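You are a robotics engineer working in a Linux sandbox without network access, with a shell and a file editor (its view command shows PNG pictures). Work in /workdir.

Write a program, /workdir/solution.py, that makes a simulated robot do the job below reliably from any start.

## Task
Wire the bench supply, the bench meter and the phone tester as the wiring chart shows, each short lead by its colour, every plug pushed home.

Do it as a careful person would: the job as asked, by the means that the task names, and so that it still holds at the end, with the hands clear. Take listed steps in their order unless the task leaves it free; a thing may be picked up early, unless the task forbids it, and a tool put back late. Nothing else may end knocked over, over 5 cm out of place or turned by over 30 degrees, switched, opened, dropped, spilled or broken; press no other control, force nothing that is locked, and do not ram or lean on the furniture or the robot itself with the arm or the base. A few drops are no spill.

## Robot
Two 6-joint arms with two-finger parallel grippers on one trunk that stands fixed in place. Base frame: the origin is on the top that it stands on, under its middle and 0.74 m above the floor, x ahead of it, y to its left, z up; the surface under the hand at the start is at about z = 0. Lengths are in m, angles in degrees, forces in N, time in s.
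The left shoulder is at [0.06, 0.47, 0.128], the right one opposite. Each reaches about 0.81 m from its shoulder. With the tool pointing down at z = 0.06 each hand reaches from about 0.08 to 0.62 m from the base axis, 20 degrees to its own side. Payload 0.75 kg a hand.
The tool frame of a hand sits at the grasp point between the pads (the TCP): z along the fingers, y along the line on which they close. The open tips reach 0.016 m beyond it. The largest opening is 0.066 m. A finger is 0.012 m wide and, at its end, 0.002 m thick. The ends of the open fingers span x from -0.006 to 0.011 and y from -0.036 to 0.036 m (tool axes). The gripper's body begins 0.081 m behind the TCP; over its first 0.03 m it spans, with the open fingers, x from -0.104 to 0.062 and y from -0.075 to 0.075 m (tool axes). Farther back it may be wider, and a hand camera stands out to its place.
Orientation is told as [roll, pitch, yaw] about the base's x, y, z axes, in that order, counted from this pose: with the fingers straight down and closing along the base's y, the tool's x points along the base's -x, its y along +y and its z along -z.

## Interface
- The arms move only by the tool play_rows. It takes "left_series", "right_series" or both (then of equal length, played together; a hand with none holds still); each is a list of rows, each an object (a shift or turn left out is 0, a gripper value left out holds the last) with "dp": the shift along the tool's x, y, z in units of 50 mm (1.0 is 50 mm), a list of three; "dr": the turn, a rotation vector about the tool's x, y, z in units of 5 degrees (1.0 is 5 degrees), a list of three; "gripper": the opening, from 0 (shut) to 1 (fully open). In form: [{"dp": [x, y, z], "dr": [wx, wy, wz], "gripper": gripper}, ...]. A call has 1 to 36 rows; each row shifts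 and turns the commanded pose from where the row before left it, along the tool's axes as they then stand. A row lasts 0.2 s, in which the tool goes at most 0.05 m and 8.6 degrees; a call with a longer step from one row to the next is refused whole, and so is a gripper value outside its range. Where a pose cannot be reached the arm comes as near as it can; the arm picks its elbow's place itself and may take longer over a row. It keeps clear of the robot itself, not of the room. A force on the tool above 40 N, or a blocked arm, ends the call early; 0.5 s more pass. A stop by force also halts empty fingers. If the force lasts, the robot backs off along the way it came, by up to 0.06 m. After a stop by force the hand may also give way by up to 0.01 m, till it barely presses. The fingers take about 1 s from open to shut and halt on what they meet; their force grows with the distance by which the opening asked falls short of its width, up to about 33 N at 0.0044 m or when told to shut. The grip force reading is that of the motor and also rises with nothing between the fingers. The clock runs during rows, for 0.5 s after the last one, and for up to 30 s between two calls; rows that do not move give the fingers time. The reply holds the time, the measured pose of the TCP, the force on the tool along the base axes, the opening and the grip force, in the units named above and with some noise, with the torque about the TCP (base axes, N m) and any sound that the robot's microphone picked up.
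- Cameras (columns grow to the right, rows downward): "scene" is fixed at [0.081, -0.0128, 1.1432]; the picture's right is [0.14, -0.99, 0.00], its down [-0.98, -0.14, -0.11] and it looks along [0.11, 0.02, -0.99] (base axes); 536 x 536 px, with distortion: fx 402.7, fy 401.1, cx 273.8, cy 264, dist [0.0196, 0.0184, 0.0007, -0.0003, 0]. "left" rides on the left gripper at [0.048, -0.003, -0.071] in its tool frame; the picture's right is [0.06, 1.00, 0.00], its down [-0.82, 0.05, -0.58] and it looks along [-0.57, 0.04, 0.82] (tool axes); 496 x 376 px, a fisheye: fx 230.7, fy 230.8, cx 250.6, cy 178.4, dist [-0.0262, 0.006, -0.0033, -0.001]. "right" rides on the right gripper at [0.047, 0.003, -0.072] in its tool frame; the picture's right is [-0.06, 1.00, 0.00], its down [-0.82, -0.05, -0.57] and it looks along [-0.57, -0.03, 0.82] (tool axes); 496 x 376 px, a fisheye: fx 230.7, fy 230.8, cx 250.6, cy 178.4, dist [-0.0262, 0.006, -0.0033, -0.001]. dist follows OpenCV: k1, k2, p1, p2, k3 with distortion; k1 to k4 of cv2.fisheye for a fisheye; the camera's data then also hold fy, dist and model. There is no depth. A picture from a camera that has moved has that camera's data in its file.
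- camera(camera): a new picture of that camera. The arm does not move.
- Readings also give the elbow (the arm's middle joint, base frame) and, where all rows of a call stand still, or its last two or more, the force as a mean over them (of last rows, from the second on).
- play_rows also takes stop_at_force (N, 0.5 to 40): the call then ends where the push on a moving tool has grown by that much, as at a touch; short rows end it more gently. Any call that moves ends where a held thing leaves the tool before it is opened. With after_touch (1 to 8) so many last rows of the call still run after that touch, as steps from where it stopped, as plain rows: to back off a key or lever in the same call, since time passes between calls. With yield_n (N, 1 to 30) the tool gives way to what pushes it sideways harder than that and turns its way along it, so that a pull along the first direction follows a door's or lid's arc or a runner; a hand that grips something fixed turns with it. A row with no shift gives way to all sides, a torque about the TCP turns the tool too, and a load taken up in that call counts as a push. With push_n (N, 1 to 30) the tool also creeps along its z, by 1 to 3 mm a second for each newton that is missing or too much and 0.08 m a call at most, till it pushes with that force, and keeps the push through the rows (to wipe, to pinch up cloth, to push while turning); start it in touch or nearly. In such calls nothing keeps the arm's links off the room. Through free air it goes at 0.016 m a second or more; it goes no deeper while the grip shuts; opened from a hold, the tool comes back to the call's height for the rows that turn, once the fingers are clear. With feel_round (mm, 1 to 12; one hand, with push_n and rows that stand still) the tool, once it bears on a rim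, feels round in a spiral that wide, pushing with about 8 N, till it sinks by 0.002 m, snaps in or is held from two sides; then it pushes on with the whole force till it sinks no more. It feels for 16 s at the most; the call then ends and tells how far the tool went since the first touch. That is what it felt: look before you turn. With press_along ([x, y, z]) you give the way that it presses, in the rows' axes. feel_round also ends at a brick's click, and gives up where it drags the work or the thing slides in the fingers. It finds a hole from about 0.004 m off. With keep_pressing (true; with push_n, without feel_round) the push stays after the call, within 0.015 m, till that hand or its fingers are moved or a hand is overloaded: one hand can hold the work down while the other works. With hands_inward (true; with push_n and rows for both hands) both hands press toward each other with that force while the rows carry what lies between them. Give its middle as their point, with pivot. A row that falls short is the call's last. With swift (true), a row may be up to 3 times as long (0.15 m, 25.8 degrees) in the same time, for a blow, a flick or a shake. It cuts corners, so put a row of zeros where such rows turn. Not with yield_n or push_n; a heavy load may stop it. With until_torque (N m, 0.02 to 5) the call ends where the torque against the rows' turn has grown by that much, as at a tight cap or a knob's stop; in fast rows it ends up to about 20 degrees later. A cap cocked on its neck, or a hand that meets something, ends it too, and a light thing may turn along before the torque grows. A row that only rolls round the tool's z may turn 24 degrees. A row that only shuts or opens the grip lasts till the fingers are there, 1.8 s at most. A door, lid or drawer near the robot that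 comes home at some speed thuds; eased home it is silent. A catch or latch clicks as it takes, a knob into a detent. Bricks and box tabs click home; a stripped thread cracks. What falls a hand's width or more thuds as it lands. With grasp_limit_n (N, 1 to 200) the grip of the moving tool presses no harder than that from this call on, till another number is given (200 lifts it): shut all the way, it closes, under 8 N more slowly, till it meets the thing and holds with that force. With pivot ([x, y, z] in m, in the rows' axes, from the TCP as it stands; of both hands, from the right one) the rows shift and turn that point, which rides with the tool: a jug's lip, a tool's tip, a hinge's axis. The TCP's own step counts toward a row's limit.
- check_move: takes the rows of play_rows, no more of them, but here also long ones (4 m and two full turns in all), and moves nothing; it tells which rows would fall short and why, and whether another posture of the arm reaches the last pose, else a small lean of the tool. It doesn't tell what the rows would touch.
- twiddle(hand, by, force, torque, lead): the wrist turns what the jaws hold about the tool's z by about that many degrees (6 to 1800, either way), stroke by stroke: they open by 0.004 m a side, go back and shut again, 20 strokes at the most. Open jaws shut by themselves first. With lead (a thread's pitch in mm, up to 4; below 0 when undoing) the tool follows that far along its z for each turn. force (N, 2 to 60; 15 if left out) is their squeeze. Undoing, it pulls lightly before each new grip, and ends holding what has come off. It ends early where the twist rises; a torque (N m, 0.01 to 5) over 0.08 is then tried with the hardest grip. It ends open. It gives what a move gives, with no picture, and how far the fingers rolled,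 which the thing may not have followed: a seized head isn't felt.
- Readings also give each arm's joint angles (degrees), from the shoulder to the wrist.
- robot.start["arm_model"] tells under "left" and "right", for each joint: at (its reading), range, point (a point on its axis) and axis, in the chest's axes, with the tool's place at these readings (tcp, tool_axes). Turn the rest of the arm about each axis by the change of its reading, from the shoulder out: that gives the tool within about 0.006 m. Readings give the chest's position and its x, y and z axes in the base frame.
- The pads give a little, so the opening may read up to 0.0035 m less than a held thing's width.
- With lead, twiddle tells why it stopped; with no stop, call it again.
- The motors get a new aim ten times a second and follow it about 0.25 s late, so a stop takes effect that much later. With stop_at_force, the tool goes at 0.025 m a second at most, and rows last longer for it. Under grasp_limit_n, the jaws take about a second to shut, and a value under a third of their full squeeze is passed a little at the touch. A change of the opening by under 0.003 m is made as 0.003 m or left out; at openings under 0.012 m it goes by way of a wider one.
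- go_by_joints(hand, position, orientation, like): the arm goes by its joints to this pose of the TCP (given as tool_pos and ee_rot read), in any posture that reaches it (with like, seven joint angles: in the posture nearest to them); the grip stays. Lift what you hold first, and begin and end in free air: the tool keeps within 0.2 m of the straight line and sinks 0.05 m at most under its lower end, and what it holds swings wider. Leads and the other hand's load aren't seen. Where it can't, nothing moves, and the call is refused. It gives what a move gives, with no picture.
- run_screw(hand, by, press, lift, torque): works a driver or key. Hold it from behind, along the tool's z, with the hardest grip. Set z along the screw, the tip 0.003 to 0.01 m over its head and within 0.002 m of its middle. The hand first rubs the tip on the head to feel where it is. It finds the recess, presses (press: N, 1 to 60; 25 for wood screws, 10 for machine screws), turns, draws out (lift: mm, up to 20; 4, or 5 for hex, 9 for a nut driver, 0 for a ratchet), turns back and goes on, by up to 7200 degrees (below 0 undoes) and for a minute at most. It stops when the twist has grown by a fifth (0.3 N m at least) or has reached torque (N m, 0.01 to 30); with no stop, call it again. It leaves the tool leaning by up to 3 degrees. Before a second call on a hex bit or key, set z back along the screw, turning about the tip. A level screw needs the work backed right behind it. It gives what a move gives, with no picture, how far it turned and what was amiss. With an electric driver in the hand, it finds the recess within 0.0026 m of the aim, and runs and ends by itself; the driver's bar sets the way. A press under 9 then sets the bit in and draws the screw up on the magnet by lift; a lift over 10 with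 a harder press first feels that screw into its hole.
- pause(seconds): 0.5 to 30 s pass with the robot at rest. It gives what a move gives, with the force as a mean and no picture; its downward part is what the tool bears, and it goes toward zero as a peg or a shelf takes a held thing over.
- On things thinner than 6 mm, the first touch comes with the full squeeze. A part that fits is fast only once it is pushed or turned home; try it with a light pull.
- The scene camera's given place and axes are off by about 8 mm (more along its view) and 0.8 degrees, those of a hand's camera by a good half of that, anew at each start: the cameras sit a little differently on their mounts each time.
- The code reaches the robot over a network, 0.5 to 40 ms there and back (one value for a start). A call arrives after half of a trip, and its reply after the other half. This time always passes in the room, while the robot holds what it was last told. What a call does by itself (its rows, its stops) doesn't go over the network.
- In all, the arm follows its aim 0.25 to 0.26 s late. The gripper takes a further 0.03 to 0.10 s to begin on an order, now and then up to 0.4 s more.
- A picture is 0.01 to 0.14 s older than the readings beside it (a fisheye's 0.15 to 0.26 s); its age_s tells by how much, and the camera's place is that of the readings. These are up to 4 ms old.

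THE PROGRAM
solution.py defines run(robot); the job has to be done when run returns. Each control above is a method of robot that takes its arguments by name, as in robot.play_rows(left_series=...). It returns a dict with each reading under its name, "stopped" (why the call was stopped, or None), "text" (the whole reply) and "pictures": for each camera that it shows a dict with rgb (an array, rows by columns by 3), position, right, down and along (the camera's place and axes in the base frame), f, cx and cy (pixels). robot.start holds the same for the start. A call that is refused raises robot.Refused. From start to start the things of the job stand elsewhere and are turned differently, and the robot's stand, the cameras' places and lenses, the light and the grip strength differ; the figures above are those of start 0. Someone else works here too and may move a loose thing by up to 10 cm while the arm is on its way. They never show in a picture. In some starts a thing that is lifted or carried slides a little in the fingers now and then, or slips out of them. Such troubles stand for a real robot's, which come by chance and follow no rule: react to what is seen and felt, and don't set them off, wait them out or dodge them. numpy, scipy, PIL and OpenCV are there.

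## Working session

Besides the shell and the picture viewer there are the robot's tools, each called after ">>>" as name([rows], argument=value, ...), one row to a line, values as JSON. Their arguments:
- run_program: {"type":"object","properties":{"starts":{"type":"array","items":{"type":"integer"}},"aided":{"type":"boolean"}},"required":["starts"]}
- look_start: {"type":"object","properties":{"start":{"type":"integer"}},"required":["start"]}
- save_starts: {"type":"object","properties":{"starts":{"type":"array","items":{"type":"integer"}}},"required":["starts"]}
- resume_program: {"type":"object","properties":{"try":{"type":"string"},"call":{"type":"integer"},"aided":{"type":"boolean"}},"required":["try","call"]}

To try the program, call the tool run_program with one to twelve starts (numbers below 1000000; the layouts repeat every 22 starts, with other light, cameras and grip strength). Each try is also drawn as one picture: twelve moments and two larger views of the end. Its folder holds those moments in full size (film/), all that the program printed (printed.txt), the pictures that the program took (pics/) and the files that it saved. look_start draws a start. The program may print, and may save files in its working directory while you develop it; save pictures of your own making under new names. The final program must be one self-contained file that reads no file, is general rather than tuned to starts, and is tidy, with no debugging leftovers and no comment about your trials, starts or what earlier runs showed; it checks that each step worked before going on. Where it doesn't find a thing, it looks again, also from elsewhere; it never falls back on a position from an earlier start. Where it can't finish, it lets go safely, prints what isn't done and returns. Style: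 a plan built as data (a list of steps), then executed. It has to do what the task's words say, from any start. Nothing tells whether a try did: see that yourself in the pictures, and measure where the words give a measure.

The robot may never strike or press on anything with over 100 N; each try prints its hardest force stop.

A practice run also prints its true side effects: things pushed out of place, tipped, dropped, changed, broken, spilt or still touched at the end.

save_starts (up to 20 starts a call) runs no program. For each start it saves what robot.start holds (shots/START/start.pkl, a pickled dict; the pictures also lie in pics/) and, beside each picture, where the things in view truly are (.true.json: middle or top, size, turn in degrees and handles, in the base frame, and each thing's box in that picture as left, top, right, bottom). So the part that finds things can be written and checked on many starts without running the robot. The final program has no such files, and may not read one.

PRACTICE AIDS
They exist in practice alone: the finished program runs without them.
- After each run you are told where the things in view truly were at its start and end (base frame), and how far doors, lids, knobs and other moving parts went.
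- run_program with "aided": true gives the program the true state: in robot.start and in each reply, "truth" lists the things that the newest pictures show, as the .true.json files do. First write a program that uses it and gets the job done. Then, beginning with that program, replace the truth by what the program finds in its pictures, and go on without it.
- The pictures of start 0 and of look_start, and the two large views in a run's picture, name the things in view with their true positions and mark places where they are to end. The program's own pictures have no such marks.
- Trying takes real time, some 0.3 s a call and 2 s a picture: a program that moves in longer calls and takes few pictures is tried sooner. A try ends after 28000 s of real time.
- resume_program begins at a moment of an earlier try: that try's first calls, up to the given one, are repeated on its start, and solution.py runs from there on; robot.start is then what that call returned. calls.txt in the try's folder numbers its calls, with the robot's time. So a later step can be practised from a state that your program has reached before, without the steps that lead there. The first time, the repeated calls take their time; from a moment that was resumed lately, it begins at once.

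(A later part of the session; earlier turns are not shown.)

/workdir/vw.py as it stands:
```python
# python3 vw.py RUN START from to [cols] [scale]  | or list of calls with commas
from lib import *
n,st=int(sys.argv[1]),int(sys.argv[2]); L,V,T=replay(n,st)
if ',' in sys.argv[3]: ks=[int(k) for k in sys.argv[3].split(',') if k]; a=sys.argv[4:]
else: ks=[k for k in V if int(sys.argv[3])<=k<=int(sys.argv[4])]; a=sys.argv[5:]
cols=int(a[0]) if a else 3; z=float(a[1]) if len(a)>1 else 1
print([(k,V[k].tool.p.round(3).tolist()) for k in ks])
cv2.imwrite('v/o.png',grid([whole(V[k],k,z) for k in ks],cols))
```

```bash
cd /workdir && grep -v " push \| settled\| touch\| search\| wire\| front\| grips" runs/014_start5/out.txt | awk '$1>=600 && $1<=905' | cut -c1-90 | paste - - ; grep -h " held " runs/014_start8/out.txt | awk '$1>=740 && $1<=800'; python3 vw.py 14 5 592,600,665,802 4 0.75
```

```text
606 examine blue 2 0.83 [361.6 5.6 5.1 -22.8 13.4 17.5]	619 grasp [-1.6 -1.1 3.3 -0.3 -0.4 -0.4]
620 TROUBLE the fingers shut to 9.3 mm, which is not the plug alone	624 == blue plug home in tester ID
627 in socket ('tester', 'ID') 0.0 [0. 0. 0. 0. 0. 0.]	646 examine blue 2 0.98 [365.9 7.5 4.7 -3.9 15.4 18.3]
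659 grasp [-2.5 0.9 1.3 2.6 -0.3 0.4]	662 held 0.91 [0.2 -0.1 1.3 0.5 -5.3 -0.5]
665 held 0.91 [0.1 -0. 2.2 0.6 -8.9 -0.4]	665 TROUBLE the blue plug has slid in the fingers
670 == blue plug home in tester ID	673 in socket ('tester', 'ID') 0.0 [0. 0. 0. 0. 0. 0.]
688 examine blue 2 1.0 [315.8 -344.8 6.8 7.6 -0.9 -19.4]	697 grasp [0.6 0. 0.2 1.1 -0.2 0.3]
700 held 0.91 [-0.6 -0.3 -0.3 0.4 1.2 -1.]	703 held 0.91 [-0.4 -0.3 -0.1 0.3 0.3 -1.]
703 ring [1.5 -0.3 0.]	718 try 3 [1.1 -0.9 -0.3]
719 try 6 [1.1 -1. -0.2]	733 try 3 [1.7 -0.5 -0.1]
734 try 6 [1.6 -0.5 0.1]	736 held 0.93 [-0.7 -0. 0.7 0.9 -2.7 -0.2]
736 ring [0.4 -0.3 0.]	751 try 3 [1.5 0.2 0.6]
752 try 6 [1.4 0.1 0.6]	766 try 3 [0.8 0.1 0.8]
767 try 6 [0.9 0. 0.9]	769 held 0.93 [-0.8 -0.1 1.2 1.1 -4.6 -0.2]
769 ring [-0.7 -0. 0.]	784 try 3 [-1.2 -0.4 -2.]
785 try 6 [-1. -0.8 -1.5]	799 try 3 [0.1 -0.2 -1.2]
800 try 6 [0.1 -0.2 -1.1]	802 held 0.92 [-1. -0.1 2. 0.8 -8. -0.3]
802 TROUBLE the blue plug has slid in the fingers	807 == blue plug home in tester ID
810 in socket ('tester', 'ID') 0.0 [0. 0. 0. 0. 0. 0.]	825 examine blue 2 0.99 [309.9 -343.2 6.7 11.9 0.8 -14.4]
836 grasp [-0.4 -0.6 0.1 0.5 -0.2 0.5]	839 held 0.69 [-0.4 0.1 -0.1 0.2 0.4 0.1]
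842 held 0.69 [-0.2 -0.1 0.2 0.4 -0.6 -0.2]	842 ring [0.5 -0.2 0.]
857 try 3 [1. 0.1 0.7]	858 try 6 [1.1 -0. 0.8]
867 try 3 [0.9 0.1 -0.3]	868 try 6 [1. 0.1 -0.2]
870 held 0.79 [-0.3 -0.3 1.1 0.1 -4.5 -0.5]	870 ring [-0. 0. 0.]
882 try 3 [1.6 -0.3 0.9]	883 try 6 [1.7 -0.3 1.]
884 try 8 [2.7 -0.7 2.]	885 try 10 [5. -1.1 3.1]
753 held 0.69 [-5.2 -0.4 -0.5 1. 2. -0.5]
784 held 0.87 [0.2 0.2 0. -0.9 0.1 0.8]
787 held 0.89 [0.2 0.2 0.1 -0.7 -0.3 0.6]Traceback (most recent call last):
  File "/workdir/vw.py", line 7, in <module>
    print([(k,V[k].tool.p.round(3).tolist()) for k in ks])
              ~^^^
KeyError: 592
```

```bash
cd /workdir && wc src/*.py && cat src/a_arm.py
```

```text
  258  1387 11856 src/a_arm.py
  243  1508 12254 src/b_eye.py
  188  1319  9803 src/c_plug.py
  705  4402 38423 src/d_job.py
   38   143  2102 src/dev.py
 1432  8759 74438 total
import collections
import contextlib
import itertools

import cv2
import numpy as np
from scipy import ndimage
from scipy.optimize import least_squares
from scipy.spatial.transform import Rotation

MM = 0.001
DEG = np.pi / 180
X, Y, Z = np.eye(3)
FULL_OPENING = 0.066


class Trouble(Exception):
    """A step did not work."""


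# ---------------------------------------------------------------- geometry

def turn(vector):
    return cv2.Rodrigues(np.asarray(vector, float))[0]


def turn_vector(matrix):
    return Rotation.from_matrix(matrix).as_rotvec()


def unit(vector):
    return vector / (np.linalg.norm(vector, axis=-1, keepdims=True) + 1e-12)


def lattice(xs, ys, zs):
    return np.array(list(itertools.product(xs, ys, zs)), float)


class Pose:
    """A frame: its axes (the columns of R) and its origin p."""

    def __init__(self, R=None, p=(0, 0, 0)):
        self.R = np.eye(3) if R is None else R
        self.p = np.array(p, float)

    def __matmul__(self, other):
        return Pose(self.R @ other.R, self(other.p))

    def __call__(self, points):
        return np.asarray(points) @ self.R.T + self.p

    def inverse(self):
        return Pose(self.R.T, -self.R.T @ self.p)

    def shifted(self, shift):
        return Pose(self.R, self.p + shift)

    def way_to(self, other):
        return np.r_[other.p - self.p, turn_vector(other.R @ self.R.T)]

    def moved(self, way):
        return Pose(turn(way[3:]) @ self.R, self.p + way[:3])


def hand_axes(yaw=0.0, lean=0.0, roll=0.0):
    """Tool axes: fingers down, tips leaning ahead, rolled about and turned to the heading."""
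    return turn(Z * yaw) @ turn(X * roll) @ turn(-Y * lean) @ np.diag([-1.0, 1.0, -1.0])


# ---------------------------------------------------------------- the arm

class Arm:
    """One arm, moved in true poses: joint offsets and joint friction are allowed for."""

    JOINTS = [0, 1, 3, 4, 5, 6]
    JERK = np.array([0.06, 0.12, 0.09, 0.12, 0.12, 0.15]) * DEG
    STIFFNESS = np.array([165, 230, 250, 70, 190, 10])

    def __init__(self, robot, side):
        self.robot, self.side = robot, side
        model = robot.start["arm_model"][side]
        chest = Pose(np.array(robot.start["chest axes"]).T, robot.start["chest position"])
        self.rest = np.array(model["at"])[self.JOINTS] * DEG
        self.range = np.array(model["range"])[self.JOINTS] * DEG
        self.axes = unit(np.array(model["axis"])[self.JOINTS]) @ chest.R.T
        self.points = chest(np.array(model["point"])[self.JOINTS])
        self.rest_tool = chest @ Pose(turn(turn_vector(np.array(model["tool_axes"]).T)), model["tcp"])
        self.offset = np.zeros(6)
        self.take(robot.start)
        self.command, self.in_step = self.read_pose, False

    def chain(self, q):
        """The tool's pose and its Jacobian at these joint angles."""
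        frame, axes, points = Pose(), [], []
        for axis, point, angle in zip(self.axes, self.points, q - self.rest):
            axes.append(frame.R @ axis)
            points.append(frame(point))
            R = turn(axis * angle)
            frame = frame @ Pose(R, point - R @ point)
        tool = frame @ self.rest_tool
        return tool, np.c_[np.cross(axes, tool.p - np.array(points)), axes].T

    def solve(self, pose, q):
        """Joint angles near q for this tool pose, or None."""
        for _ in range(40):
            tool, jacobian = self.chain(q)
            way = tool.way_to(pose)
            if np.abs(way).max() < 1e-5:
                return q
            step = np.linalg.solve(jacobian.T @ jacobian + 1e-6 * np.eye(6), jacobian.T @ way)
            q = q + step * min(1.0, 0.4 / np.abs(step).max())
        return None

    def joints_for(self, pose):
        """Joint angles within their ranges for this pose of the tool, or None."""
        bearing = np.arctan2(*(pose.p - self.points[0])[1::-1])
        yaw = np.arctan2(-pose.R[0, 1], pose.R[1, 1])
        q = self.solve(pose, np.array([bearing, 0.3, 1.7, 0, 1.0, bearing - yaw]))
        if q is None:
            return None
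        q = (q + np.pi) % (2 * np.pi) - np.pi
        return q if np.all((q > self.range[:, 0] + 8 * DEG) & (q < self.range[:, 1] - 8 * DEG)) else None

    def route(self, goal, count=3):
        """Poses along the straight line to the goal that turn the way round which the wrist's range allows."""
        start, first, last = self.pose, self.q + self.offset, self.joints_for(goal)
        if last is None:
            raise Trouble("a pose is out of reach")
        return [Pose(self.chain(first + share * (last - first))[0].R, start.p + share * (goal.p - start.p))
                for share in np.arange(1, count + 1) / count]

    def take(self, reply):
        def read(name):
            return np.array(reply[f"{self.side}_{name}"], float)
        R = Rotation.from_euler("xyz", read("ee_rot"), degrees=True).as_matrix() @ hand_axes()
        self.read_pose = Pose(R, read("tool_pos"))
        self.posture = read("joint angles")
        q = self.posture[self.JOINTS] * DEG
        tool, jacobian = self.chain(q)
        weight = np.repeat([1 / (0.1 * MM), 1 / (0.06 * DEG)], 3)
        system = np.vstack([jacobian * weight[:, None], np.eye(6) / (0.035 * DEG)])
        self.q = q + np.linalg.lstsq(system, np.r_[tool.way_to(self.read_pose) * weight, np.zeros(6)], rcond=None)[0]
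        self.force = read("mean force" if f"{self.side}_mean force" in reply else "force")
        self.width = float(read("gripper_width"))
        self.heard = str(reply.get("heard") or "")

    @property
    def pose(self):
        return self.chain(self.q + self.offset)[0]

    def play(self, commands, opening=None, **options):
        """Send commanded poses as rows."""
        rows, last = [], self.command
        for command in commands:
            way = last.way_to(command)
            count = int(max(np.linalg.norm(way[:3]) / 0.048, np.linalg.norm(way[3:]) / (8.3 * DEG))) + 1
            for pose in [last.moved(way * (i + 1) / count) for i in range(count)]:
                step = last.inverse() @ pose
                row = {"dp": (step.p / 0.05).tolist(), "dr": (turn_vector(step.R) / (5 * DEG)).tolist()}
                if opening is not None:
                    row["gripper"] = float(np.clip(opening / FULL_OPENING, 0, 1))
                rows.append((row, pose))
                last = pose
        for first in range(0, len(rows), 36):
            part = rows[first:first + 36]
            reply = self.robot.play_rows(**{f"{self.side}_series": [row for row, _ in part]}, **options)
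            self.take(reply)
            self.command = part[-1][1]
            if reply["stopped"] or "hand out of reach" in reply["text"]:
                self.command, self.in_step = self.read_pose, False
                raise Trouble(reply["stopped"] or "the arm fell short of its aim")

    def get_in_step(self):
        """At the start and after a stop the commanded pose is known only roughly; a short move by joints sets it."""
        for rise in (0.02, 0.05):
            pose = self.read_pose.shifted(Z * rise)
            angles = Rotation.from_matrix(pose.R @ hand_axes().T).as_euler("xyz", degrees=True)
            if not self.in_step:
                with contextlib.suppress(self.robot.Refused):
                    reply = self.robot.go_by_joints(hand=self.side, position=pose.p.tolist(),
                                                    orientation=angles.tolist(), like=self.posture.tolist())
                    self.take(reply)
                    self.in_step = not reply["stopped"]
                    self.command = pose if self.in_step else self.read_pose

    def grip(self, opening):
        self.play([self.command] * 5, opening)

    @staticmethod
    def leads(q):
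        """How far the command must lead each joint to move it down, and up, against friction and sag."""
        load = np.sin(q[1])
        return np.array([[-0.2, -1.76 - 1.55 * load, -0.8, -0.15, -0.24, -0.15],
                         [0.12, -0.02 - 0.65 * load, 0.0, 0.16, 0.2, 0.1]]) * DEG

    def lag(self):
        aim = self.solve(self.command, self.q)
        return np.zeros(6) if aim is None else aim - self.q

    def move(self, *poses, speed=0.15, opening=None):
        """Go along straight lines through these poses, easing into the last."""
        at, q, commands = self.pose, self.q + self.offset, []
        lead = self.lag()
        for pose in poses:
            way = at.way_to(pose)
            count = int(max(np.linalg.norm(way[:3]) / (0.2 * speed), np.linalg.norm(way[3:]) / (7 * DEG))) + 1
            shares = np.arange(1, count + 1) / count
            if pose is poses[-1]:
                shares = np.r_[shares[:-1], 1 - 0.4 / count, 1 - 0.1 / count, 1, 1]
            for share in shares:
                q_next = self.solve(at.moved(way * share), q)
                if q_next is None:
                    raise Trouble("a pose is out of reach")
                lead = np.clip(np.clip(lead, *self.leads(q)) + 8 * (q_next - q), *self.leads(q_next))
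                q = q_next
                commands.append(self.chain(q - self.offset + lead)[0])
            at = pose
        self.play(commands, opening)

    def settle(self, pose, point=(0, 0, 0), within=(0.6, 0.6, 0.6), tries=6):
        """Nudge the joints till this point of the tool is within so many mm of its place in the given pose."""
        extra, scale = np.zeros(6), np.r_[np.array(within) * MM, [1.6 * DEG] * 3]
        for _ in range(tries):
            tool, jacobian = self.chain(self.q + self.offset)
            miss = np.r_[pose(point) - tool(point), tool.way_to(pose)[3:]] / scale
            if np.abs(miss).max() < 1:
                return
            jacobian[:3] += np.cross(jacobian[3:].T, tool(point) - tool.p).T
            step = self.best_nudge(jacobian / scale[:, None], miss)
            before, lag, (down, up) = self.q, self.lag(), self.leads(self.q)
            lead = (down + up) / 2 + 0.45 * np.sign(step) * (up - down) + extra
            lead = np.where(step == 0, np.clip(lag, lead - 0.3 * (up - down), lead + 0.3 * (up - down)), lead)
            self.play([self.chain(before + lag + share * (step + lead - lag))[0] for share in (0.6, 0.9, 1)])
            extra += 0.6 * np.clip(before + step - self.q, -0.3 * DEG, 0.3 * DEG)

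    def best_nudge(self, jacobian, miss):
        """A joint step against this miss; since each joint slips in jerks, only the worthwhile ones move."""
        jerks, options = self.JERK * np.linalg.norm(jacobian, axis=0), []
        for chosen in itertools.product((0, 1), repeat=6):
            if any(chosen):
                step = np.linalg.lstsq(jacobian * chosen, miss, rcond=None)[0] * chosen
                options.append((np.sum((jacobian @ step - miss) ** 2) + np.sum((jerks * chosen) ** 2), step))
        return min(options, key=lambda option: option[0])[1]

    def press(self, pose, point, force, wiggle=0.0):
        """Lean on the soft joints so that, in this pose, this point of the tool exerts this force and no other."""
        q = self.solve(pose, self.q + self.offset)
        if q is None:
            raise Trouble("a pose is out of reach")
        tool, jacobian = self.chain(q)
        down, up = self.leads(q)
        going = np.clip(np.linalg.solve(jacobian, np.r_[unit(force), 0, 0, 0]), -1, 1)
        aim = q - self.offset + (down + up + going * (up - down)) / 2
        aim += jacobian.T @ np.r_[force, np.cross(tool(point) - tool.p, force)] / self.STIFFNESS
        phases = np.linspace(0, 2 * np.pi, 13) if wiggle else [0]
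        sways = [wiggle * np.array([0.15 * np.sin(2 * phase), 0, 0, 0, 0, np.sin(phase)]) for phase in phases]
        commands = [self.chain(aim + sway)[0] for sway in sways]
        self.play([self.command.moved(self.command.way_to(commands[0]) / 2)] + commands + commands[-1:] * 2)
```

```bash
cd /workdir && cat src/d_job.py | head -520
```

```text
# ---------------------------------------------------------------- the hand

LEAN = 20 * DEG
GRIP_POINT = np.array([3, 0, 11]) * MM
LOWEST_TIP = np.array([8.5, 0, 15.5]) * MM


def hand_points(opening):
    """Points on the outside of fingers, camera and gripper body, in tool axes."""
    half = opening / 2 / MM
    cuts = np.array([(-81, -40, 40, 42), (-58, -30, 26, 32), (-44, -25, 26, 28), (-38, -23, 19, 27), (16, -3, 9, 2.5)])
    points = [lattice(np.linspace(-104, 62, 16), np.linspace(-75, 75, 15), [-81]),
              lattice([35, 55, 75], [-25, 0, 25], [-64, -85, -110])]
    for z in np.linspace(-81, 16, 18):
        front, rear, outer = (np.interp(z, cuts[:, 0], column) for column in cuts.T[1:])
        points.append(lattice(np.linspace(front, rear, 6), np.linspace(-1, 1, 5) * (half + outer), [z]))
    return np.vstack(points) * MM


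def hand_over(point, yaw, height, lean=LEAN):
    """The tool's pose with the pads over this point and the fingertips at this height."""
    R = hand_axes(yaw, lean)
    x, y, _ = point - R @ GRIP_POINT
    return Pose(R, (x, y, height - R[2] @ LOWEST_TIP))


def levelled(pose, z):
    return flat_pose(*pose.p[:2], heading(pose), z)


def between_pads(held):
    """A plug's pose in tool axes, squared and centred as the shut pads leave it."""
    return Pose(hand_axes(0, np.arctan2(held.R[2, 0], -held.R[0, 0])).T, held.p * [1, 0, 1])


def obstruction(masks, frame, opening):
    """How much stray lead all of these (view, mask) pairs show in the way of fingers that come down on this frame."""
    half = opening / 2 / MM + 2.5
    points = frame(lattice(np.arange(-7, 8, 2), np.arange(-half, half + 0.1), [2, 7, 12, 17, 22, 27]) * MM)
    return np.min([sample(mask, view.pixels(points[None])) for view, mask in masks], 0).sum()


def depth_in(area, point):
    """How far this point of the bench lies inside this convex area; negative outside."""
    return cv2.pointPolygonTest(area, (float(point[0]), float(point[1])), True)


# ---------------------------------------------------------------- the job

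WIRING_CHART = {
    "red": [("meter", "A"), ("supply", "+")],
    "black": [("supply", "-"), ("tester", "-")],
    "blue": [("supply", "ID"), ("tester", "ID")],
    "yellow": [("meter", "COM"), ("tester", "+")],
}
COLOUR_AT = {socket: colour for colour, sockets in WIRING_CHART.items() for socket in sockets}
CARRY_HEIGHT = 65 * MM
SAFE_HEIGHT = 135 * MM
HOME_GAP = 2.2 * MM
WIRE_PINCH = 2.2 * MM

# A loose end as one view shows it: its plug, frames along its wire, and those over which plugged leads lie.
End = collections.namedtuple("End", "colour view plug wire crossings")
# A way to take a plug; `ready` tells whether it then lies in the fingers as a socket needs it.
Grip = collections.namedtuple("Grip", "colour plug pose opening ready")


class Job:
    def __init__(self, robot):
        self.arm = Arm(robot, "right")
        self.eye = Eye(robot, self.arm)
        self.rest = Pose(hand_axes(), self.arm.read_pose.p)
        self.fronts = {}
        self.plugged = set()
        self.last_seen = {colour: [] for colour in COLOURS}
        self.held = self.gripped = self.held_colour = None
        self.dice = np.random.default_rng(0)

    def socket_frame(self, socket):
        return self.fronts[socket[0]] @ Pose(p=socket_point(*socket))

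    def cases(self):
        """The instruments, with the dark gaps between them."""
        return [front(CASE_CORNERS * [1, 1.25, 1]) for front in self.fronts.values()]

    def solids(self):
        """The instruments and the plugs that sit in them."""
        return self.cases() + [solid for socket in self.plugged for solid in plug_solids(self.socket_frame(socket))]

    def row_middle(self):
        return np.mean([front.p for front in self.fronts.values()], 0)

    def loose(self, colour):
        return len(set(WIRING_CHART[colour]) - self.plugged)

    def lies_at(self, colour):
        return np.mean([mid_body(plug) for plug in self.last_seen[colour]] or [self.row_middle()], 0)

    # -------- getting about

    def clearance(self, pose, opening):
        """Least distance of the hand from the instruments, from the things to their left and from the robot's body."""
        points = hand_points(opening)
        points = pose(points if self.held is None else np.vstack([points, self.held(PIN * X)]))
        gaps = [np.abs(front.inverse()(points) - [CASE[0] / 2, 0, 0]) - [CASE[0] / 2, CASE[1] / 2, HEIGHTS[name]]
                for name, front in self.fronts.items()]
        if len(self.fronts) == len(SOCKETS):
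            gaps.append(np.c_[self.row_middle()[1] + 0.33 - points[:, 1], points[:, 2] - CASE[2]])
        to_shoulder = np.linalg.norm(points - self.arm.points[1], axis=1).min() - 0.085
        to_mast = np.linalg.norm(points[:, :2], axis=1).min() - 0.04
        return min(to_shoulder, to_mast, *(gap.max(1).min() for gap in gaps))

    def feasible(self, pose, opening, margin=4 * MM):
        return self.clearance(pose, opening) > margin and self.arm.joints_for(pose) is not None

    def stretched(self, pose, further=0.0):
        """This pose, leaned outwards about the fingertips till the arm reaches it, also when it is shifted further."""
        axis = np.cross(unit((pose.p - self.arm.points[0]) * [1, 1, 0]), Z)
        for angle in (0, 10, 20, 30):
            R = turn(axis * angle * DEG) @ pose.R
            leaned = Pose(R, pose(LOWEST_TIP) - R @ LOWEST_TIP)
            if self.arm.joints_for(leaned.shifted(further)) is not None:
                return leaned
        return pose

    def travel(self, goal, opening=None, speed=0.15):
        """Go to this pose: straight if that is clear, else over the instruments."""
        self.arm.get_in_step()
        widest = max(self.arm.width, opening or 0)
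        if all(self.clearance(pose, widest) > 8 * MM for pose in self.arm.route(goal, 25)):
            return self.arm.move(*self.arm.route(goal), opening=opening, speed=speed)
        over_start, over_goal = (pose.shifted(Z * max(0, SAFE_HEIGHT - pose.p[2])) for pose in (self.arm.pose, goal))
        self.arm.move(over_start, speed=0.08)
        self.arm.move(*self.arm.route(over_goal), opening=opening, speed=speed)
        self.arm.move(goal, speed=0.08)

    def look_from(self, poses, opening=FULL_OPENING):
        """A view from the first of these poses that the hand can take, or None."""
        for pose in poses:
            if self.feasible(pose, opening):
                self.travel(pose, opening)
                self.arm.grip(opening)
                return self.eye.look()
        return None

    def look_down_on(self, point, height, yaw=0.0):
        """A view of the bench round this point, from as near to it as the arm gets."""
        back = unit((self.arm.points[0] - point) * [1, 1, 0])
        return self.look_from(self.stretched(Pose(hand_axes(angle), (*point[:2], height)).shifted(back * step))
                              for step in (0, *np.outer(np.arange(0.02, 0.2, 0.02), [1, -1]).flat) for angle in (yaw, 0))

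    # -------- the instruments

    def sweep(self, names):
        """Look along the bench for these instruments; gives the views and the rings seen in them."""
        views, sightings, missing = [], [], set(names)
        for x, first in itertools.product((0.28, 0.21), (-0.31, -0.38, -0.45)):
            for y in np.arange(first, 0.05, 0.14):
                view = self.look_from([Pose(hand_axes(0, 10 * DEG), (x, y, 0.13))])
                if view is None:
                    continue
                views.append(view)
                for name, rough in reversed(find_instruments(view).items()):
                    others = [front for other, front in self.fronts.items() if other not in missing]
                    if name in missing and all(np.linalg.norm(rough.p - other.p) > 0.08 for other in others):
                        if self.measure_front(view, name, rough, len(SOCKETS[name])):
                            missing.remove(name)
                            sightings += ring_sightings(view, {name: self.fronts[name]})
                if not missing:
                    return views, sightings
        raise Trouble("not found: " + ", ".join(sorted(missing)))

    def survey(self):
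        """Find the three instruments, then view each from several sides to calibrate hand and camera."""
        self.fronts = {}
        views, sightings = self.sweep(SOCKETS)
        sides = [(0.08, 0.075, 0, 18, 0), (0.10, 0.11, -28, 5, 12), (0.09, 0.065, 28, 25, -12)]
        for number, name in enumerate(reversed(list(self.fronts))):
            for distance, height, yaw, lean, roll in sides:
                yaw *= (-1) ** number * DEG
                local = Pose(hand_axes(yaw, lean * DEG, roll * DEG), turn(Z * yaw) @ X * -distance + Z * height)
                view = self.look_from([self.fronts[name] @ local])
                if view is not None:
                    views.append(view)
                    front = find_instruments(view).get(name, self.fronts[name])
                    if np.linalg.norm(front.p - self.fronts[name].p) < 0.06:
                        sightings += ring_sightings(view, {name: front})
            self.fronts, misfit = self.eye.calibrate(views, sightings, self.fronts)
        sightings = [sighting for view in views for sighting in ring_sightings(view, self.fronts)]
        self.fronts, misfit = self.eye.calibrate(views, sightings, self.fronts)
        dbg("survey", len(views), len(sightings), round(misfit, 2), (self.arm.offset / DEG).round(2), {n: (f.p.round(4), round(heading(f) / DEG, 1)) for n, f in self.fronts.items()})
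        dbg_cal(self)
        if len(sightings) < 24 or misfit > 0.5:
            raise Trouble("the views of the sockets do not agree")

    def measure_front(self, view, name, rough, least=2):
        """Place an instrument by its socket rings in this view; tells whether enough of them were there."""
        seen = []
        for label in SOCKETS[name]:
            socket = rough @ Pose(p=socket_point(name, label))
            pixel = None if (name, label) in self.plugged else ring_pixel(view, socket)
            if pixel is None:
                pixel = ring_pixel(view, socket, 0.35, plug_solids(socket))
            if pixel is not None:
                seen.append((SOCKETS[name][label][0], *view.on_plane(pixel, socket.p, Z)[:2]))
        if len(seen) < least:
            return False
        across, middle = np.polyfit(np.array(seen)[:, 0], np.array(seen)[:, 1:], 1)
        if abs(np.linalg.norm(across) - 1) > 0.12:
            return False
        self.fronts[name] = flat_pose(*middle, np.arctan2(-across[0], across[1]))
        return True

    def locate(self, name):
        """View an instrument's front and place it anew, since it stands loose; gives the view."""
        for shift, yaw, height in [(0, 0, 0.11), (0.012, -12, 0.10), (-0.012, 12, 0.12), (None, 0, 0.11)]:
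            if shift is None:
                self.sweep([name])
            front = self.fronts[name]
            local = Pose(hand_axes(yaw * DEG, 24 * DEG), (-0.035, shift or 0, height))
            view = self.look_from((front @ local).shifted(Z * rise) for rise in (0, 0.02))
            if view is not None:
                rough = find_instruments(view).get(name, front)
                for guess in ([rough] if np.linalg.norm(rough.p - front.p) < 0.06 else []) + [front]:
                    if self.measure_front(view, name, guess) and self.measure_front(view, name, self.fronts[name]):
                        dbg_front(self, name)
                        return view
        raise Trouble(f"the sockets of the {name} are not to be seen")

    def plug_in_socket(self, view, socket):
        """The pose of the plug that this view shows in this socket, or None."""
        frame = self.socket_frame(socket)
        fits = [fit_plug([view], COLOUR_AT[socket], frame @ Pose(p=-gap * MM * X), frame,
                         spread_of(10, 0.7, 0.15, 15, 1.5, 2), (4, 3, 2), 10 * MM) for gap in (0, 3, 6, 9, 12)]
        plug, share = max(fits, key=lambda fit: fit[1])
        dbg("in socket", socket, round(share, 2), mmdeg(Pose().way_to(frame.inverse() @ plug)))
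        if share < 0.55:
            self.plugged.discard(socket)
            return None
        self.plugged.add(socket)
        return plug

    # -------- finding loose plugs

    def search(self, colour, least=0.5):
        """Yield the loose plugs of this colour view by view, from where they were last seen outwards."""
        middle = self.row_middle()
        spots = list(middle + lattice([-0.13, -0.22, -0.04], [0.03, -0.12, 0.18, -0.27], [0]))
        if self.last_seen[colour]:
            last = self.lies_at(colour) - 0.02 * X
            spots = [last] + sorted(spots, key=lambda spot: np.linalg.norm(spot - last))
        for spot in spots:
            view = self.look_down_on(spot, 0.155)
            plugs = find_plugs(view, colour, self.solids(), least) if view else []
            plugs = [plug for plug in plugs if abs(mid_body(plug)[1] - middle[1]) < 0.365]
            dbg("search", colour, [(p.p[:2].round(3).tolist(), round(heading(p) / DEG)) for p in plugs])
            yield plugs

    def follow_wire(self, colour, plug):
        """View the wire behind what looks like a plug; gives that loose end, or None if there is no wire."""
        view = self.look_down_on(plug(-0.09 * X), 0.16, heading(plug))
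        wire = trace_wire(view, colour, plug, 38) if view else []
        over = crossings(view, colour, wire, [other for other in COLOURS if not self.loose(other)])
        dbg("wire", colour, len(wire), over, dbg_plug(self, colour, plug))
        return End(colour, view, plug, wire, over) if len(wire) > 10 else None

    def loose_ends(self, colour):
        """The loose ends of this lead; where no whole plug shows, what most looks like one."""
        tried, ends = [], []
        for least in (0.5, 0.3):
            for plugs in self.search(colour, least):
                for plug in distinct(tried + plugs)[len(tried):][:3]:
                    tried.append(plug)
                    ends += filter(None, [self.follow_wire(colour, plug)])
                    self.last_seen[colour] = [end.plug for end in ends]
                    if len(ends) == self.loose(colour):
                        return ends
            if ends:
                return ends
            for name, _ in self.plugged.intersection(WIRING_CHART[colour]):
                self.locate(name)
        raise Trouble(f"no loose {colour} plug is to be seen")

    def find_leads(self):
        """Note where the leads lie."""
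        found = {colour: [] for colour in COLOURS}
        for spot in self.row_middle() + lattice([-0.12, -0.2], [0.18, 0.03, -0.12, -0.27], [0]):
            view = self.look_down_on(spot, 0.17)
            for colour in COLOURS if view else []:
                found[colour] = distinct(found[colour] + find_plugs(view, colour, self.solids(), 0.6))
            if all(len(plugs) >= 2 for plugs in found.values()):
                break
        self.last_seen = {colour: plugs[:2] for colour, plugs in found.items()}
        dbg("leads", {c: [q.p[:2].round(3).tolist() for q in p] for c, p in self.last_seen.items()})

    def examine(self, colour, rough):
        """View a plug closely from two sides; gives its pose, or None if it does not show well, and the views."""
        middle, yaw = mid_body(rough), heading(rough)
        outward = np.arctan2(*(middle - self.arm.points[0])[1::-1])
        swing = 35 * DEG * np.sign(np.sin(outward - yaw))
        first = self.look_from(hand_over(middle, angle, height) for height in (0.07, 0.105)
                               for angle in (yaw + swing, yaw - swing, outward))
        plugs = find_plugs(first, colour, self.solids()) if first else []
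        plugs = [plug for plug in plugs if np.linalg.norm(plug.p - rough.p) < 0.015 and np.cos(heading(plug) - yaw) > 0.8]
        if not plugs:
            return None, []
        plug = plugs[0]
        second = self.look_from((hand_over(mid_body(plug), heading(plug) + flip, height)
                                 for flip in (0, np.pi) for height in (0.04, 0.06)), 0.026)
        views = [first, second] if second else [first]
        plug, share = fit_plug(views, colour, plug, levelled(plug, FLAT), spread_of(5, 5, 2, 10, 4, 10), (8, 5, 3, 2))
        dbg("examine", colour, len(views), round(share, 2), mmdeg(Pose().way_to(plug)), dbg_plug(self, colour, plug))
        return plug if share > 0.6 else None, views

    # -------- sorting the leads out

    def taken_area(self, colour, free_side=0):
        """The stretch of bench on which the leads that are wired before this one lie, and will lie when plugged in."""
        corners, angles = [self.row_middle() + 0.2 * X], np.linspace(0, np.pi, 7)[:, None]
        for other in itertools.takewhile(colour.__ne__, WIRING_CHART):
            first, second = (self.socket_frame(socket).p for socket in WIRING_CHART[other])
            across = (first + second) / 2 + 0.6 * (first - second) * np.cos(angles)
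            corners += [across + 0.2 * X, across - X * (0.11 + 0.06 * np.sin(angles))]
            corners += [plug(lattice([0.02, -0.22], [-0.012, 0.012], [0])) for plug in self.last_seen[other]]
        corners = np.vstack(corners)
        return cv2.convexHull(np.vstack([corners, corners - free_side * Y])[:, :2].astype(np.float32))

    def set_aside(self, colour, side, room):
        """Lay this lead's plugs to this side of the area that the earlier leads take, with so much room between."""
        area = self.taken_area(colour, side)
        for index, margin in [(0, room + 0.05), (-1, room + 0.015)]:
            ends = sorted(self.loose_ends(colour), key=lambda end: -side * mid_body(end.plug)[1])
            depths = [depth_in(area, mid_body(end.plug)) for end in ends]
            if max(depths) < -room:
                return
            if depths[index] > 0.015 - margin:
                self.move_end(ends[index], self.find_grip(ends[index], 12), area, margin)

    def unpin(self, colour):
        """Pull this lead's plugs out from under leads that are plugged in; gives its loose ends."""
        for pulls in itertools.count():
            ends = self.loose_ends(colour)
            pinned = [end for end in ends if end.crossings and end.crossings[0] < 30]
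            if not pinned or pulls == 3:
                return ends
            self.move_end(pinned[0], None, self.taken_area(colour))

    def move_end(self, end, grip, area, margin=0.015):
        """Lay a loose end on a free spot off this area, taking it by this grip on its plug, else by its wire."""
        if grip is None:
            return self.move_by_wire(end, area, margin)
        held = grip.pose.inverse() @ levelled(grip.plug, mid_body(grip.plug)[2])
        spot, goal = self.free_spot(end, area, margin, lambda spot: spot @ held.inverse())
        self.pick_up(grip)
        self.last_seen[end.colour].append(spot)
        over = goal.shifted(Z * 0.075 - spot.R[:, 0] * 0.02)
        self.travel(over, speed=0.07)
        self.arm.move(over.shifted(Z * -0.045), goal.shifted(Z * 0.008), goal.shifted(Z * 0.002), speed=0.05)
        self.let_go()

    def move_by_wire(self, end, area, margin):
        masks = [(end.view, clutter(end.view, set(COLOURS) - {end.colour}, self.cases(), sharpen=1))]
        opening, grips = 15 * MM, []
        for (number, frame), flip in itertools.product(list(enumerate(end.wire))[4:-2], (0, np.pi)):
            frame = flat_pose(*frame.p[:2], np.arctan2(*(end.wire[number - 2].p - end.wire[number + 2].p)[1::-1]))
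            pose = self.stretched(hand_over(frame.p, heading(frame) + flip, 0, 0), Z * (0.06 + number * WIRE_STEP))
            if self.feasible(pose, opening):
                beyond = sum(crossing > number - 4 for crossing in end.crossings[:1] + end.crossings[-1:])
                cost = obstruction(masks, frame, opening) + number + 40 * beyond + flip + self.dice.uniform(0, 3)
                grips.append((cost, number * WIRE_STEP, flip, frame, pose))
        if not grips:
            raise Trouble(f"the {end.colour} lead cannot be gripped where it lies")
        cost, length, flip, frame, pose = min(grips, key=lambda grip: grip[0])
        dbg("pull", end.colour, round(cost), round(length / MM), flip > 0)

        def hand_for(spot):
            upright = hand_over(spot(-(0.038 + length) * X), heading(spot) + flip, 0, 0)
            return self.stretched(upright, spot.R[:, 0] * length + Z * (0.06 + length))

        spot, goal = self.free_spot(end, area, margin, hand_for, length)
        # The light pinch lets a snagged wire slide through before an instrument is dragged along.
        self.grasp(pose, opening, WIRE_PINCH)
        dbg("width", self.arm.width)
        if self.arm.width > 5 * MM:
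            raise Trouble(f"the fingers did not get the {end.colour} wire alone")
        self.forget(end.colour, end.plug)
        self.last_seen[end.colour].append(spot)
        drawn = pose.shifted(Z * 0.012 - frame.R[:, 0] * 0.045)
        path = [pose.shifted(Z * 0.008)]
        if self.feasible(drawn, opening) and self.has_slack(end.colour, drawn.p, length):
            path.append(drawn)
        self.arm.move(*path, path[-1].shifted(Z * (0.04 + length)), speed=0.05)
        ahead = spot.R[:, 0] * length
        self.travel(goal.shifted(ahead + Z * (0.05 + length)), speed=0.07)
        self.arm.move(goal.shifted(0.35 * ahead + Z * (0.025 + 0.6 * length)), goal.shifted(Z * 0.004), speed=0.05)
        self.let_go()

    def forget(self, colour, plug):
        self.last_seen[colour] = sorted(self.last_seen[colour], key=lambda seen: np.linalg.norm(seen.p - plug.p))[1:]

    def has_slack(self, colour, point, spent):
        """Whether this lead, less so much wire, reaches easily from the socket that it sits in to this point."""
        return all(np.linalg.norm(point - self.socket_frame(socket).p) < WIRE_LENGTH - spent - 0.06
                   for socket in self.plugged.intersection(WIRING_CHART[colour]))

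    def free_spot(self, end, area, margin, hand_for, spent=0.0):
        """A pose on free bench for this end's plug, this far off this area if can be, and the hand's pose for it."""
        root, spots = end.wire[-1].p, []
        span = np.linalg.norm(end.plug.p - root)
        for point in self.row_middle() + lattice(np.arange(-0.24, -0.04, 0.012), np.arange(-0.31, 0.31, 0.012), [0]):
            trailing = np.arctan2(*(point - root)[1::-1])
            effort = 1.5 * np.linalg.norm(point - end.plug.p) + 3 * max(0, span - np.linalg.norm(point - root))
            for yaw in np.arange(-80, 81, 20) * DEG:
                spot = flat_pose(*point[:2], yaw, FLAT)
                inside = sum(weight * max(0, margin + depth_in(area, spot(along * X)))
                             for weight, along in [(12, -0.015), (4, -0.08)])
                spots.append((effort + inside + 0.15 * abs(yaw - trailing) + 0.03 * abs(yaw), spot))

        def cheapest(options):
            for _, spot in sorted(options, key=lambda option: option[0]):
                if self.feasible(hand_over(mid_body(spot), heading(spot), 0), 0.026, 0.012):
                    goal = hand_for(spot)
                    if self.has_slack(end.colour, goal.p, spent):
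                        if all(self.feasible(goal.shifted(Z * rise), 0.022) for rise in (0, 0.08)):
                            return spot, goal
            raise Trouble(f"there is no free spot for the {end.colour} plug")

        view = self.look_down_on(mid_body(cheapest(spots)[0]) - 0.02 * X, 0.16) or end.view
        mask = np.where(view.blind(), 0, clutter(view, COLOURS, plug_solids(end.plug), sharpen=1) - np.float32(0.03))
        around = lattice(np.arange(-40, 19, 2), np.arange(-18, 19, 2), [-3, 8]) * MM
        spots = sorted(spots, key=lambda option: option[0])[:4000]
        strays = [0.03 + sample(mask, view.pixels(spot(around))[None]).mean() for _, spot in spots]
        spot, goal = cheapest([(cost + 1.5 * np.sqrt(max(stray, 0)), spot) for (cost, spot), stray in zip(spots, strays)])
        dbg("spot", end.colour, end.plug.p[:2].round(3), round(heading(end.plug) / DEG), "to", spot.p[:2].round(3), round(heading(spot) / DEG))
        return spot, goal

    # -------- picking a plug up

    def find_grip(self, end, tolerated):
        """A grip on this end's plug with no more than so much stray lead in the fingers' way, or None."""
        plug, views = self.examine(end.colour, end.plug)
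        if plug is None:
            return None
        others, cases = set(COLOURS) - {end.colour}, self.cases()
        masks = [(view, np.maximum(clutter(view, others, cases), clutter(view, [end.colour], cases + plug_solids(plug))))
                 for view in views]
        pitch = np.clip(np.arcsin(plug.R[2, 0]), -10 * DEG, 10 * DEG)
        for number, (lean, flip) in enumerate([(LEAN + pitch, 0), (0, 0), (0, np.pi), (LEAN, np.pi)]):
            options = []
            for behind, (opening, aside) in itertools.product((14, 11.5, 17, 20), [(22, 0), (19, 2), (19, -2), (15.5, 0)]):
                point = plug(np.array([-behind, aside, 0]) * MM)
                pose = hand_over(point, heading(plug) + flip, max(1 * MM, point[2] - 5 * MM), lean)
                if all(self.feasible(pose.shifted(Z * rise), opening * MM, 2.5 * MM) for rise in (0, 0.06)):
                    stray = obstruction(masks, flat_pose(*point[:2], heading(plug)), opening * MM)
                    options.append((stray + 0.3 * abs(behind - 14) + 0.2 * (22 - opening), pose, opening * MM))
            cost, pose, opening = min(options, key=lambda option: option[0], default=(np.inf, None, None))
            dbg("grips", number, round(cost, 1))
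            if cost < tolerated:
                return Grip(end.colour, plug, pose, opening, number == 0)
        return None

    def grasp(self, pose, opening, shut=0.0):
        """Come down to this pose from above and shut the fingers."""
        self.travel(pose.shifted(Z * 0.036), opening)
        self.arm.grip(opening)
        self.arm.move(pose.shifted(Z * 0.013), speed=0.04)
        self.arm.settle(pose.shifted(Z * 0.013), within=(1, 1, 2), tries=3)
        self.arm.move(pose, speed=0.03)
        self.arm.settle(pose, within=(1, 1, 0.6))
        dbg("grasp", mmdeg(pose.way_to(self.arm.pose)))
        self.arm.grip(shut)

    def pick_up(self, grip):
        self.grasp(grip.pose, grip.opening)
        self.hold(grip.colour, grip.plug)
        self.forget(grip.colour, grip.plug)
        # Drawn back a little, the pin comes out from under any lead that lies across it.
        raised = self.arm.pose.shifted(Z * 0.008)
        drawn = raised.shifted(Z * 0.004 - levelled(grip.plug, 0).R[:, 0] * 0.028)
        way = [raised, drawn] if self.feasible(drawn, self.arm.width) else [raised]
        self.arm.move(*way, way[-1].shifted(Z * (CARRY_HEIGHT - way[-1](self.held.p)[2])), speed=0.05)

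    def fetch(self, socket):
        """Pick up a loose plug for this socket, laying it elsewhere first where it cannot be gripped as it lies."""
        colour = COLOUR_AT[socket]
        side = np.sign(sum(self.socket_frame(socket).p[1] - self.socket_frame(end).p[1] for end in WIRING_CHART[colour]))
        for moves in range(5):
            ends = self.unpin(colour)
            leftward = sum(end.plug.R[:, 1] for end in ends)
            end = max(ends, key=lambda end: side * end.plug(-0.04 * X) @ leftward)
            grip = self.find_grip(end, 8 + 4 * moves)
            if grip and grip.ready:
                self.pick_up(grip)
                return self.view_held()
            self.move_end(end, grip, self.taken_area(colour))
        raise Trouble(f"the {colour} plug does not come clear")

    def hold(self, colour, plug):
        """Check that the fingers have shut on this plug alone, and note how it lies in them."""
        if not 9.3 * MM < self.arm.width < 11.5 * MM:
            raise Trouble(f"the fingers shut to {self.arm.width / MM:.1f} mm, which is not the plug alone")
        self.held = self.gripped = between_pads(self.arm.pose.inverse() @ plug)
        self.held_colour = colour

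    def view_held(self):
        """Look at the plug in the fingers and note how it lies there; gives the view."""
        view, colour = self.eye.look(), self.held_colour
        expected = view.tool @ self.gripped
        guesses = [expected @ MID_BODY @ Pose(turn(Y * pitch * DEG)) @ MID_BODY.inverse() for pitch in (0, -12, 12)]
        plug, share = max((fit_plug([view], colour, guess, expected, spread_of(2, 0.7, 0.15, 1.5, 10, 1), (8, 5, 3, 2))
                           for guess in guesses), key=lambda fit: fit[1])
        slide = Pose().way_to(expected.inverse() @ plug)
        dbg("held", round(share, 2), mmdeg(slide), dbg_plug(self, colour, plug))
        # A black plug's outline does not show where it borders on the black fingers.
        if share < (0.42 if colour == "black" else 0.6) or self.arm.width < 9 * MM:
            raise Trouble(f"the {colour} plug is not seen in the fingers as it was gripped")
        self.held = view.tool.inverse() @ plug
        if abs(slide[0]) > 2.5 * MM or abs(slide[4]) > 5.5 * DEG:
```

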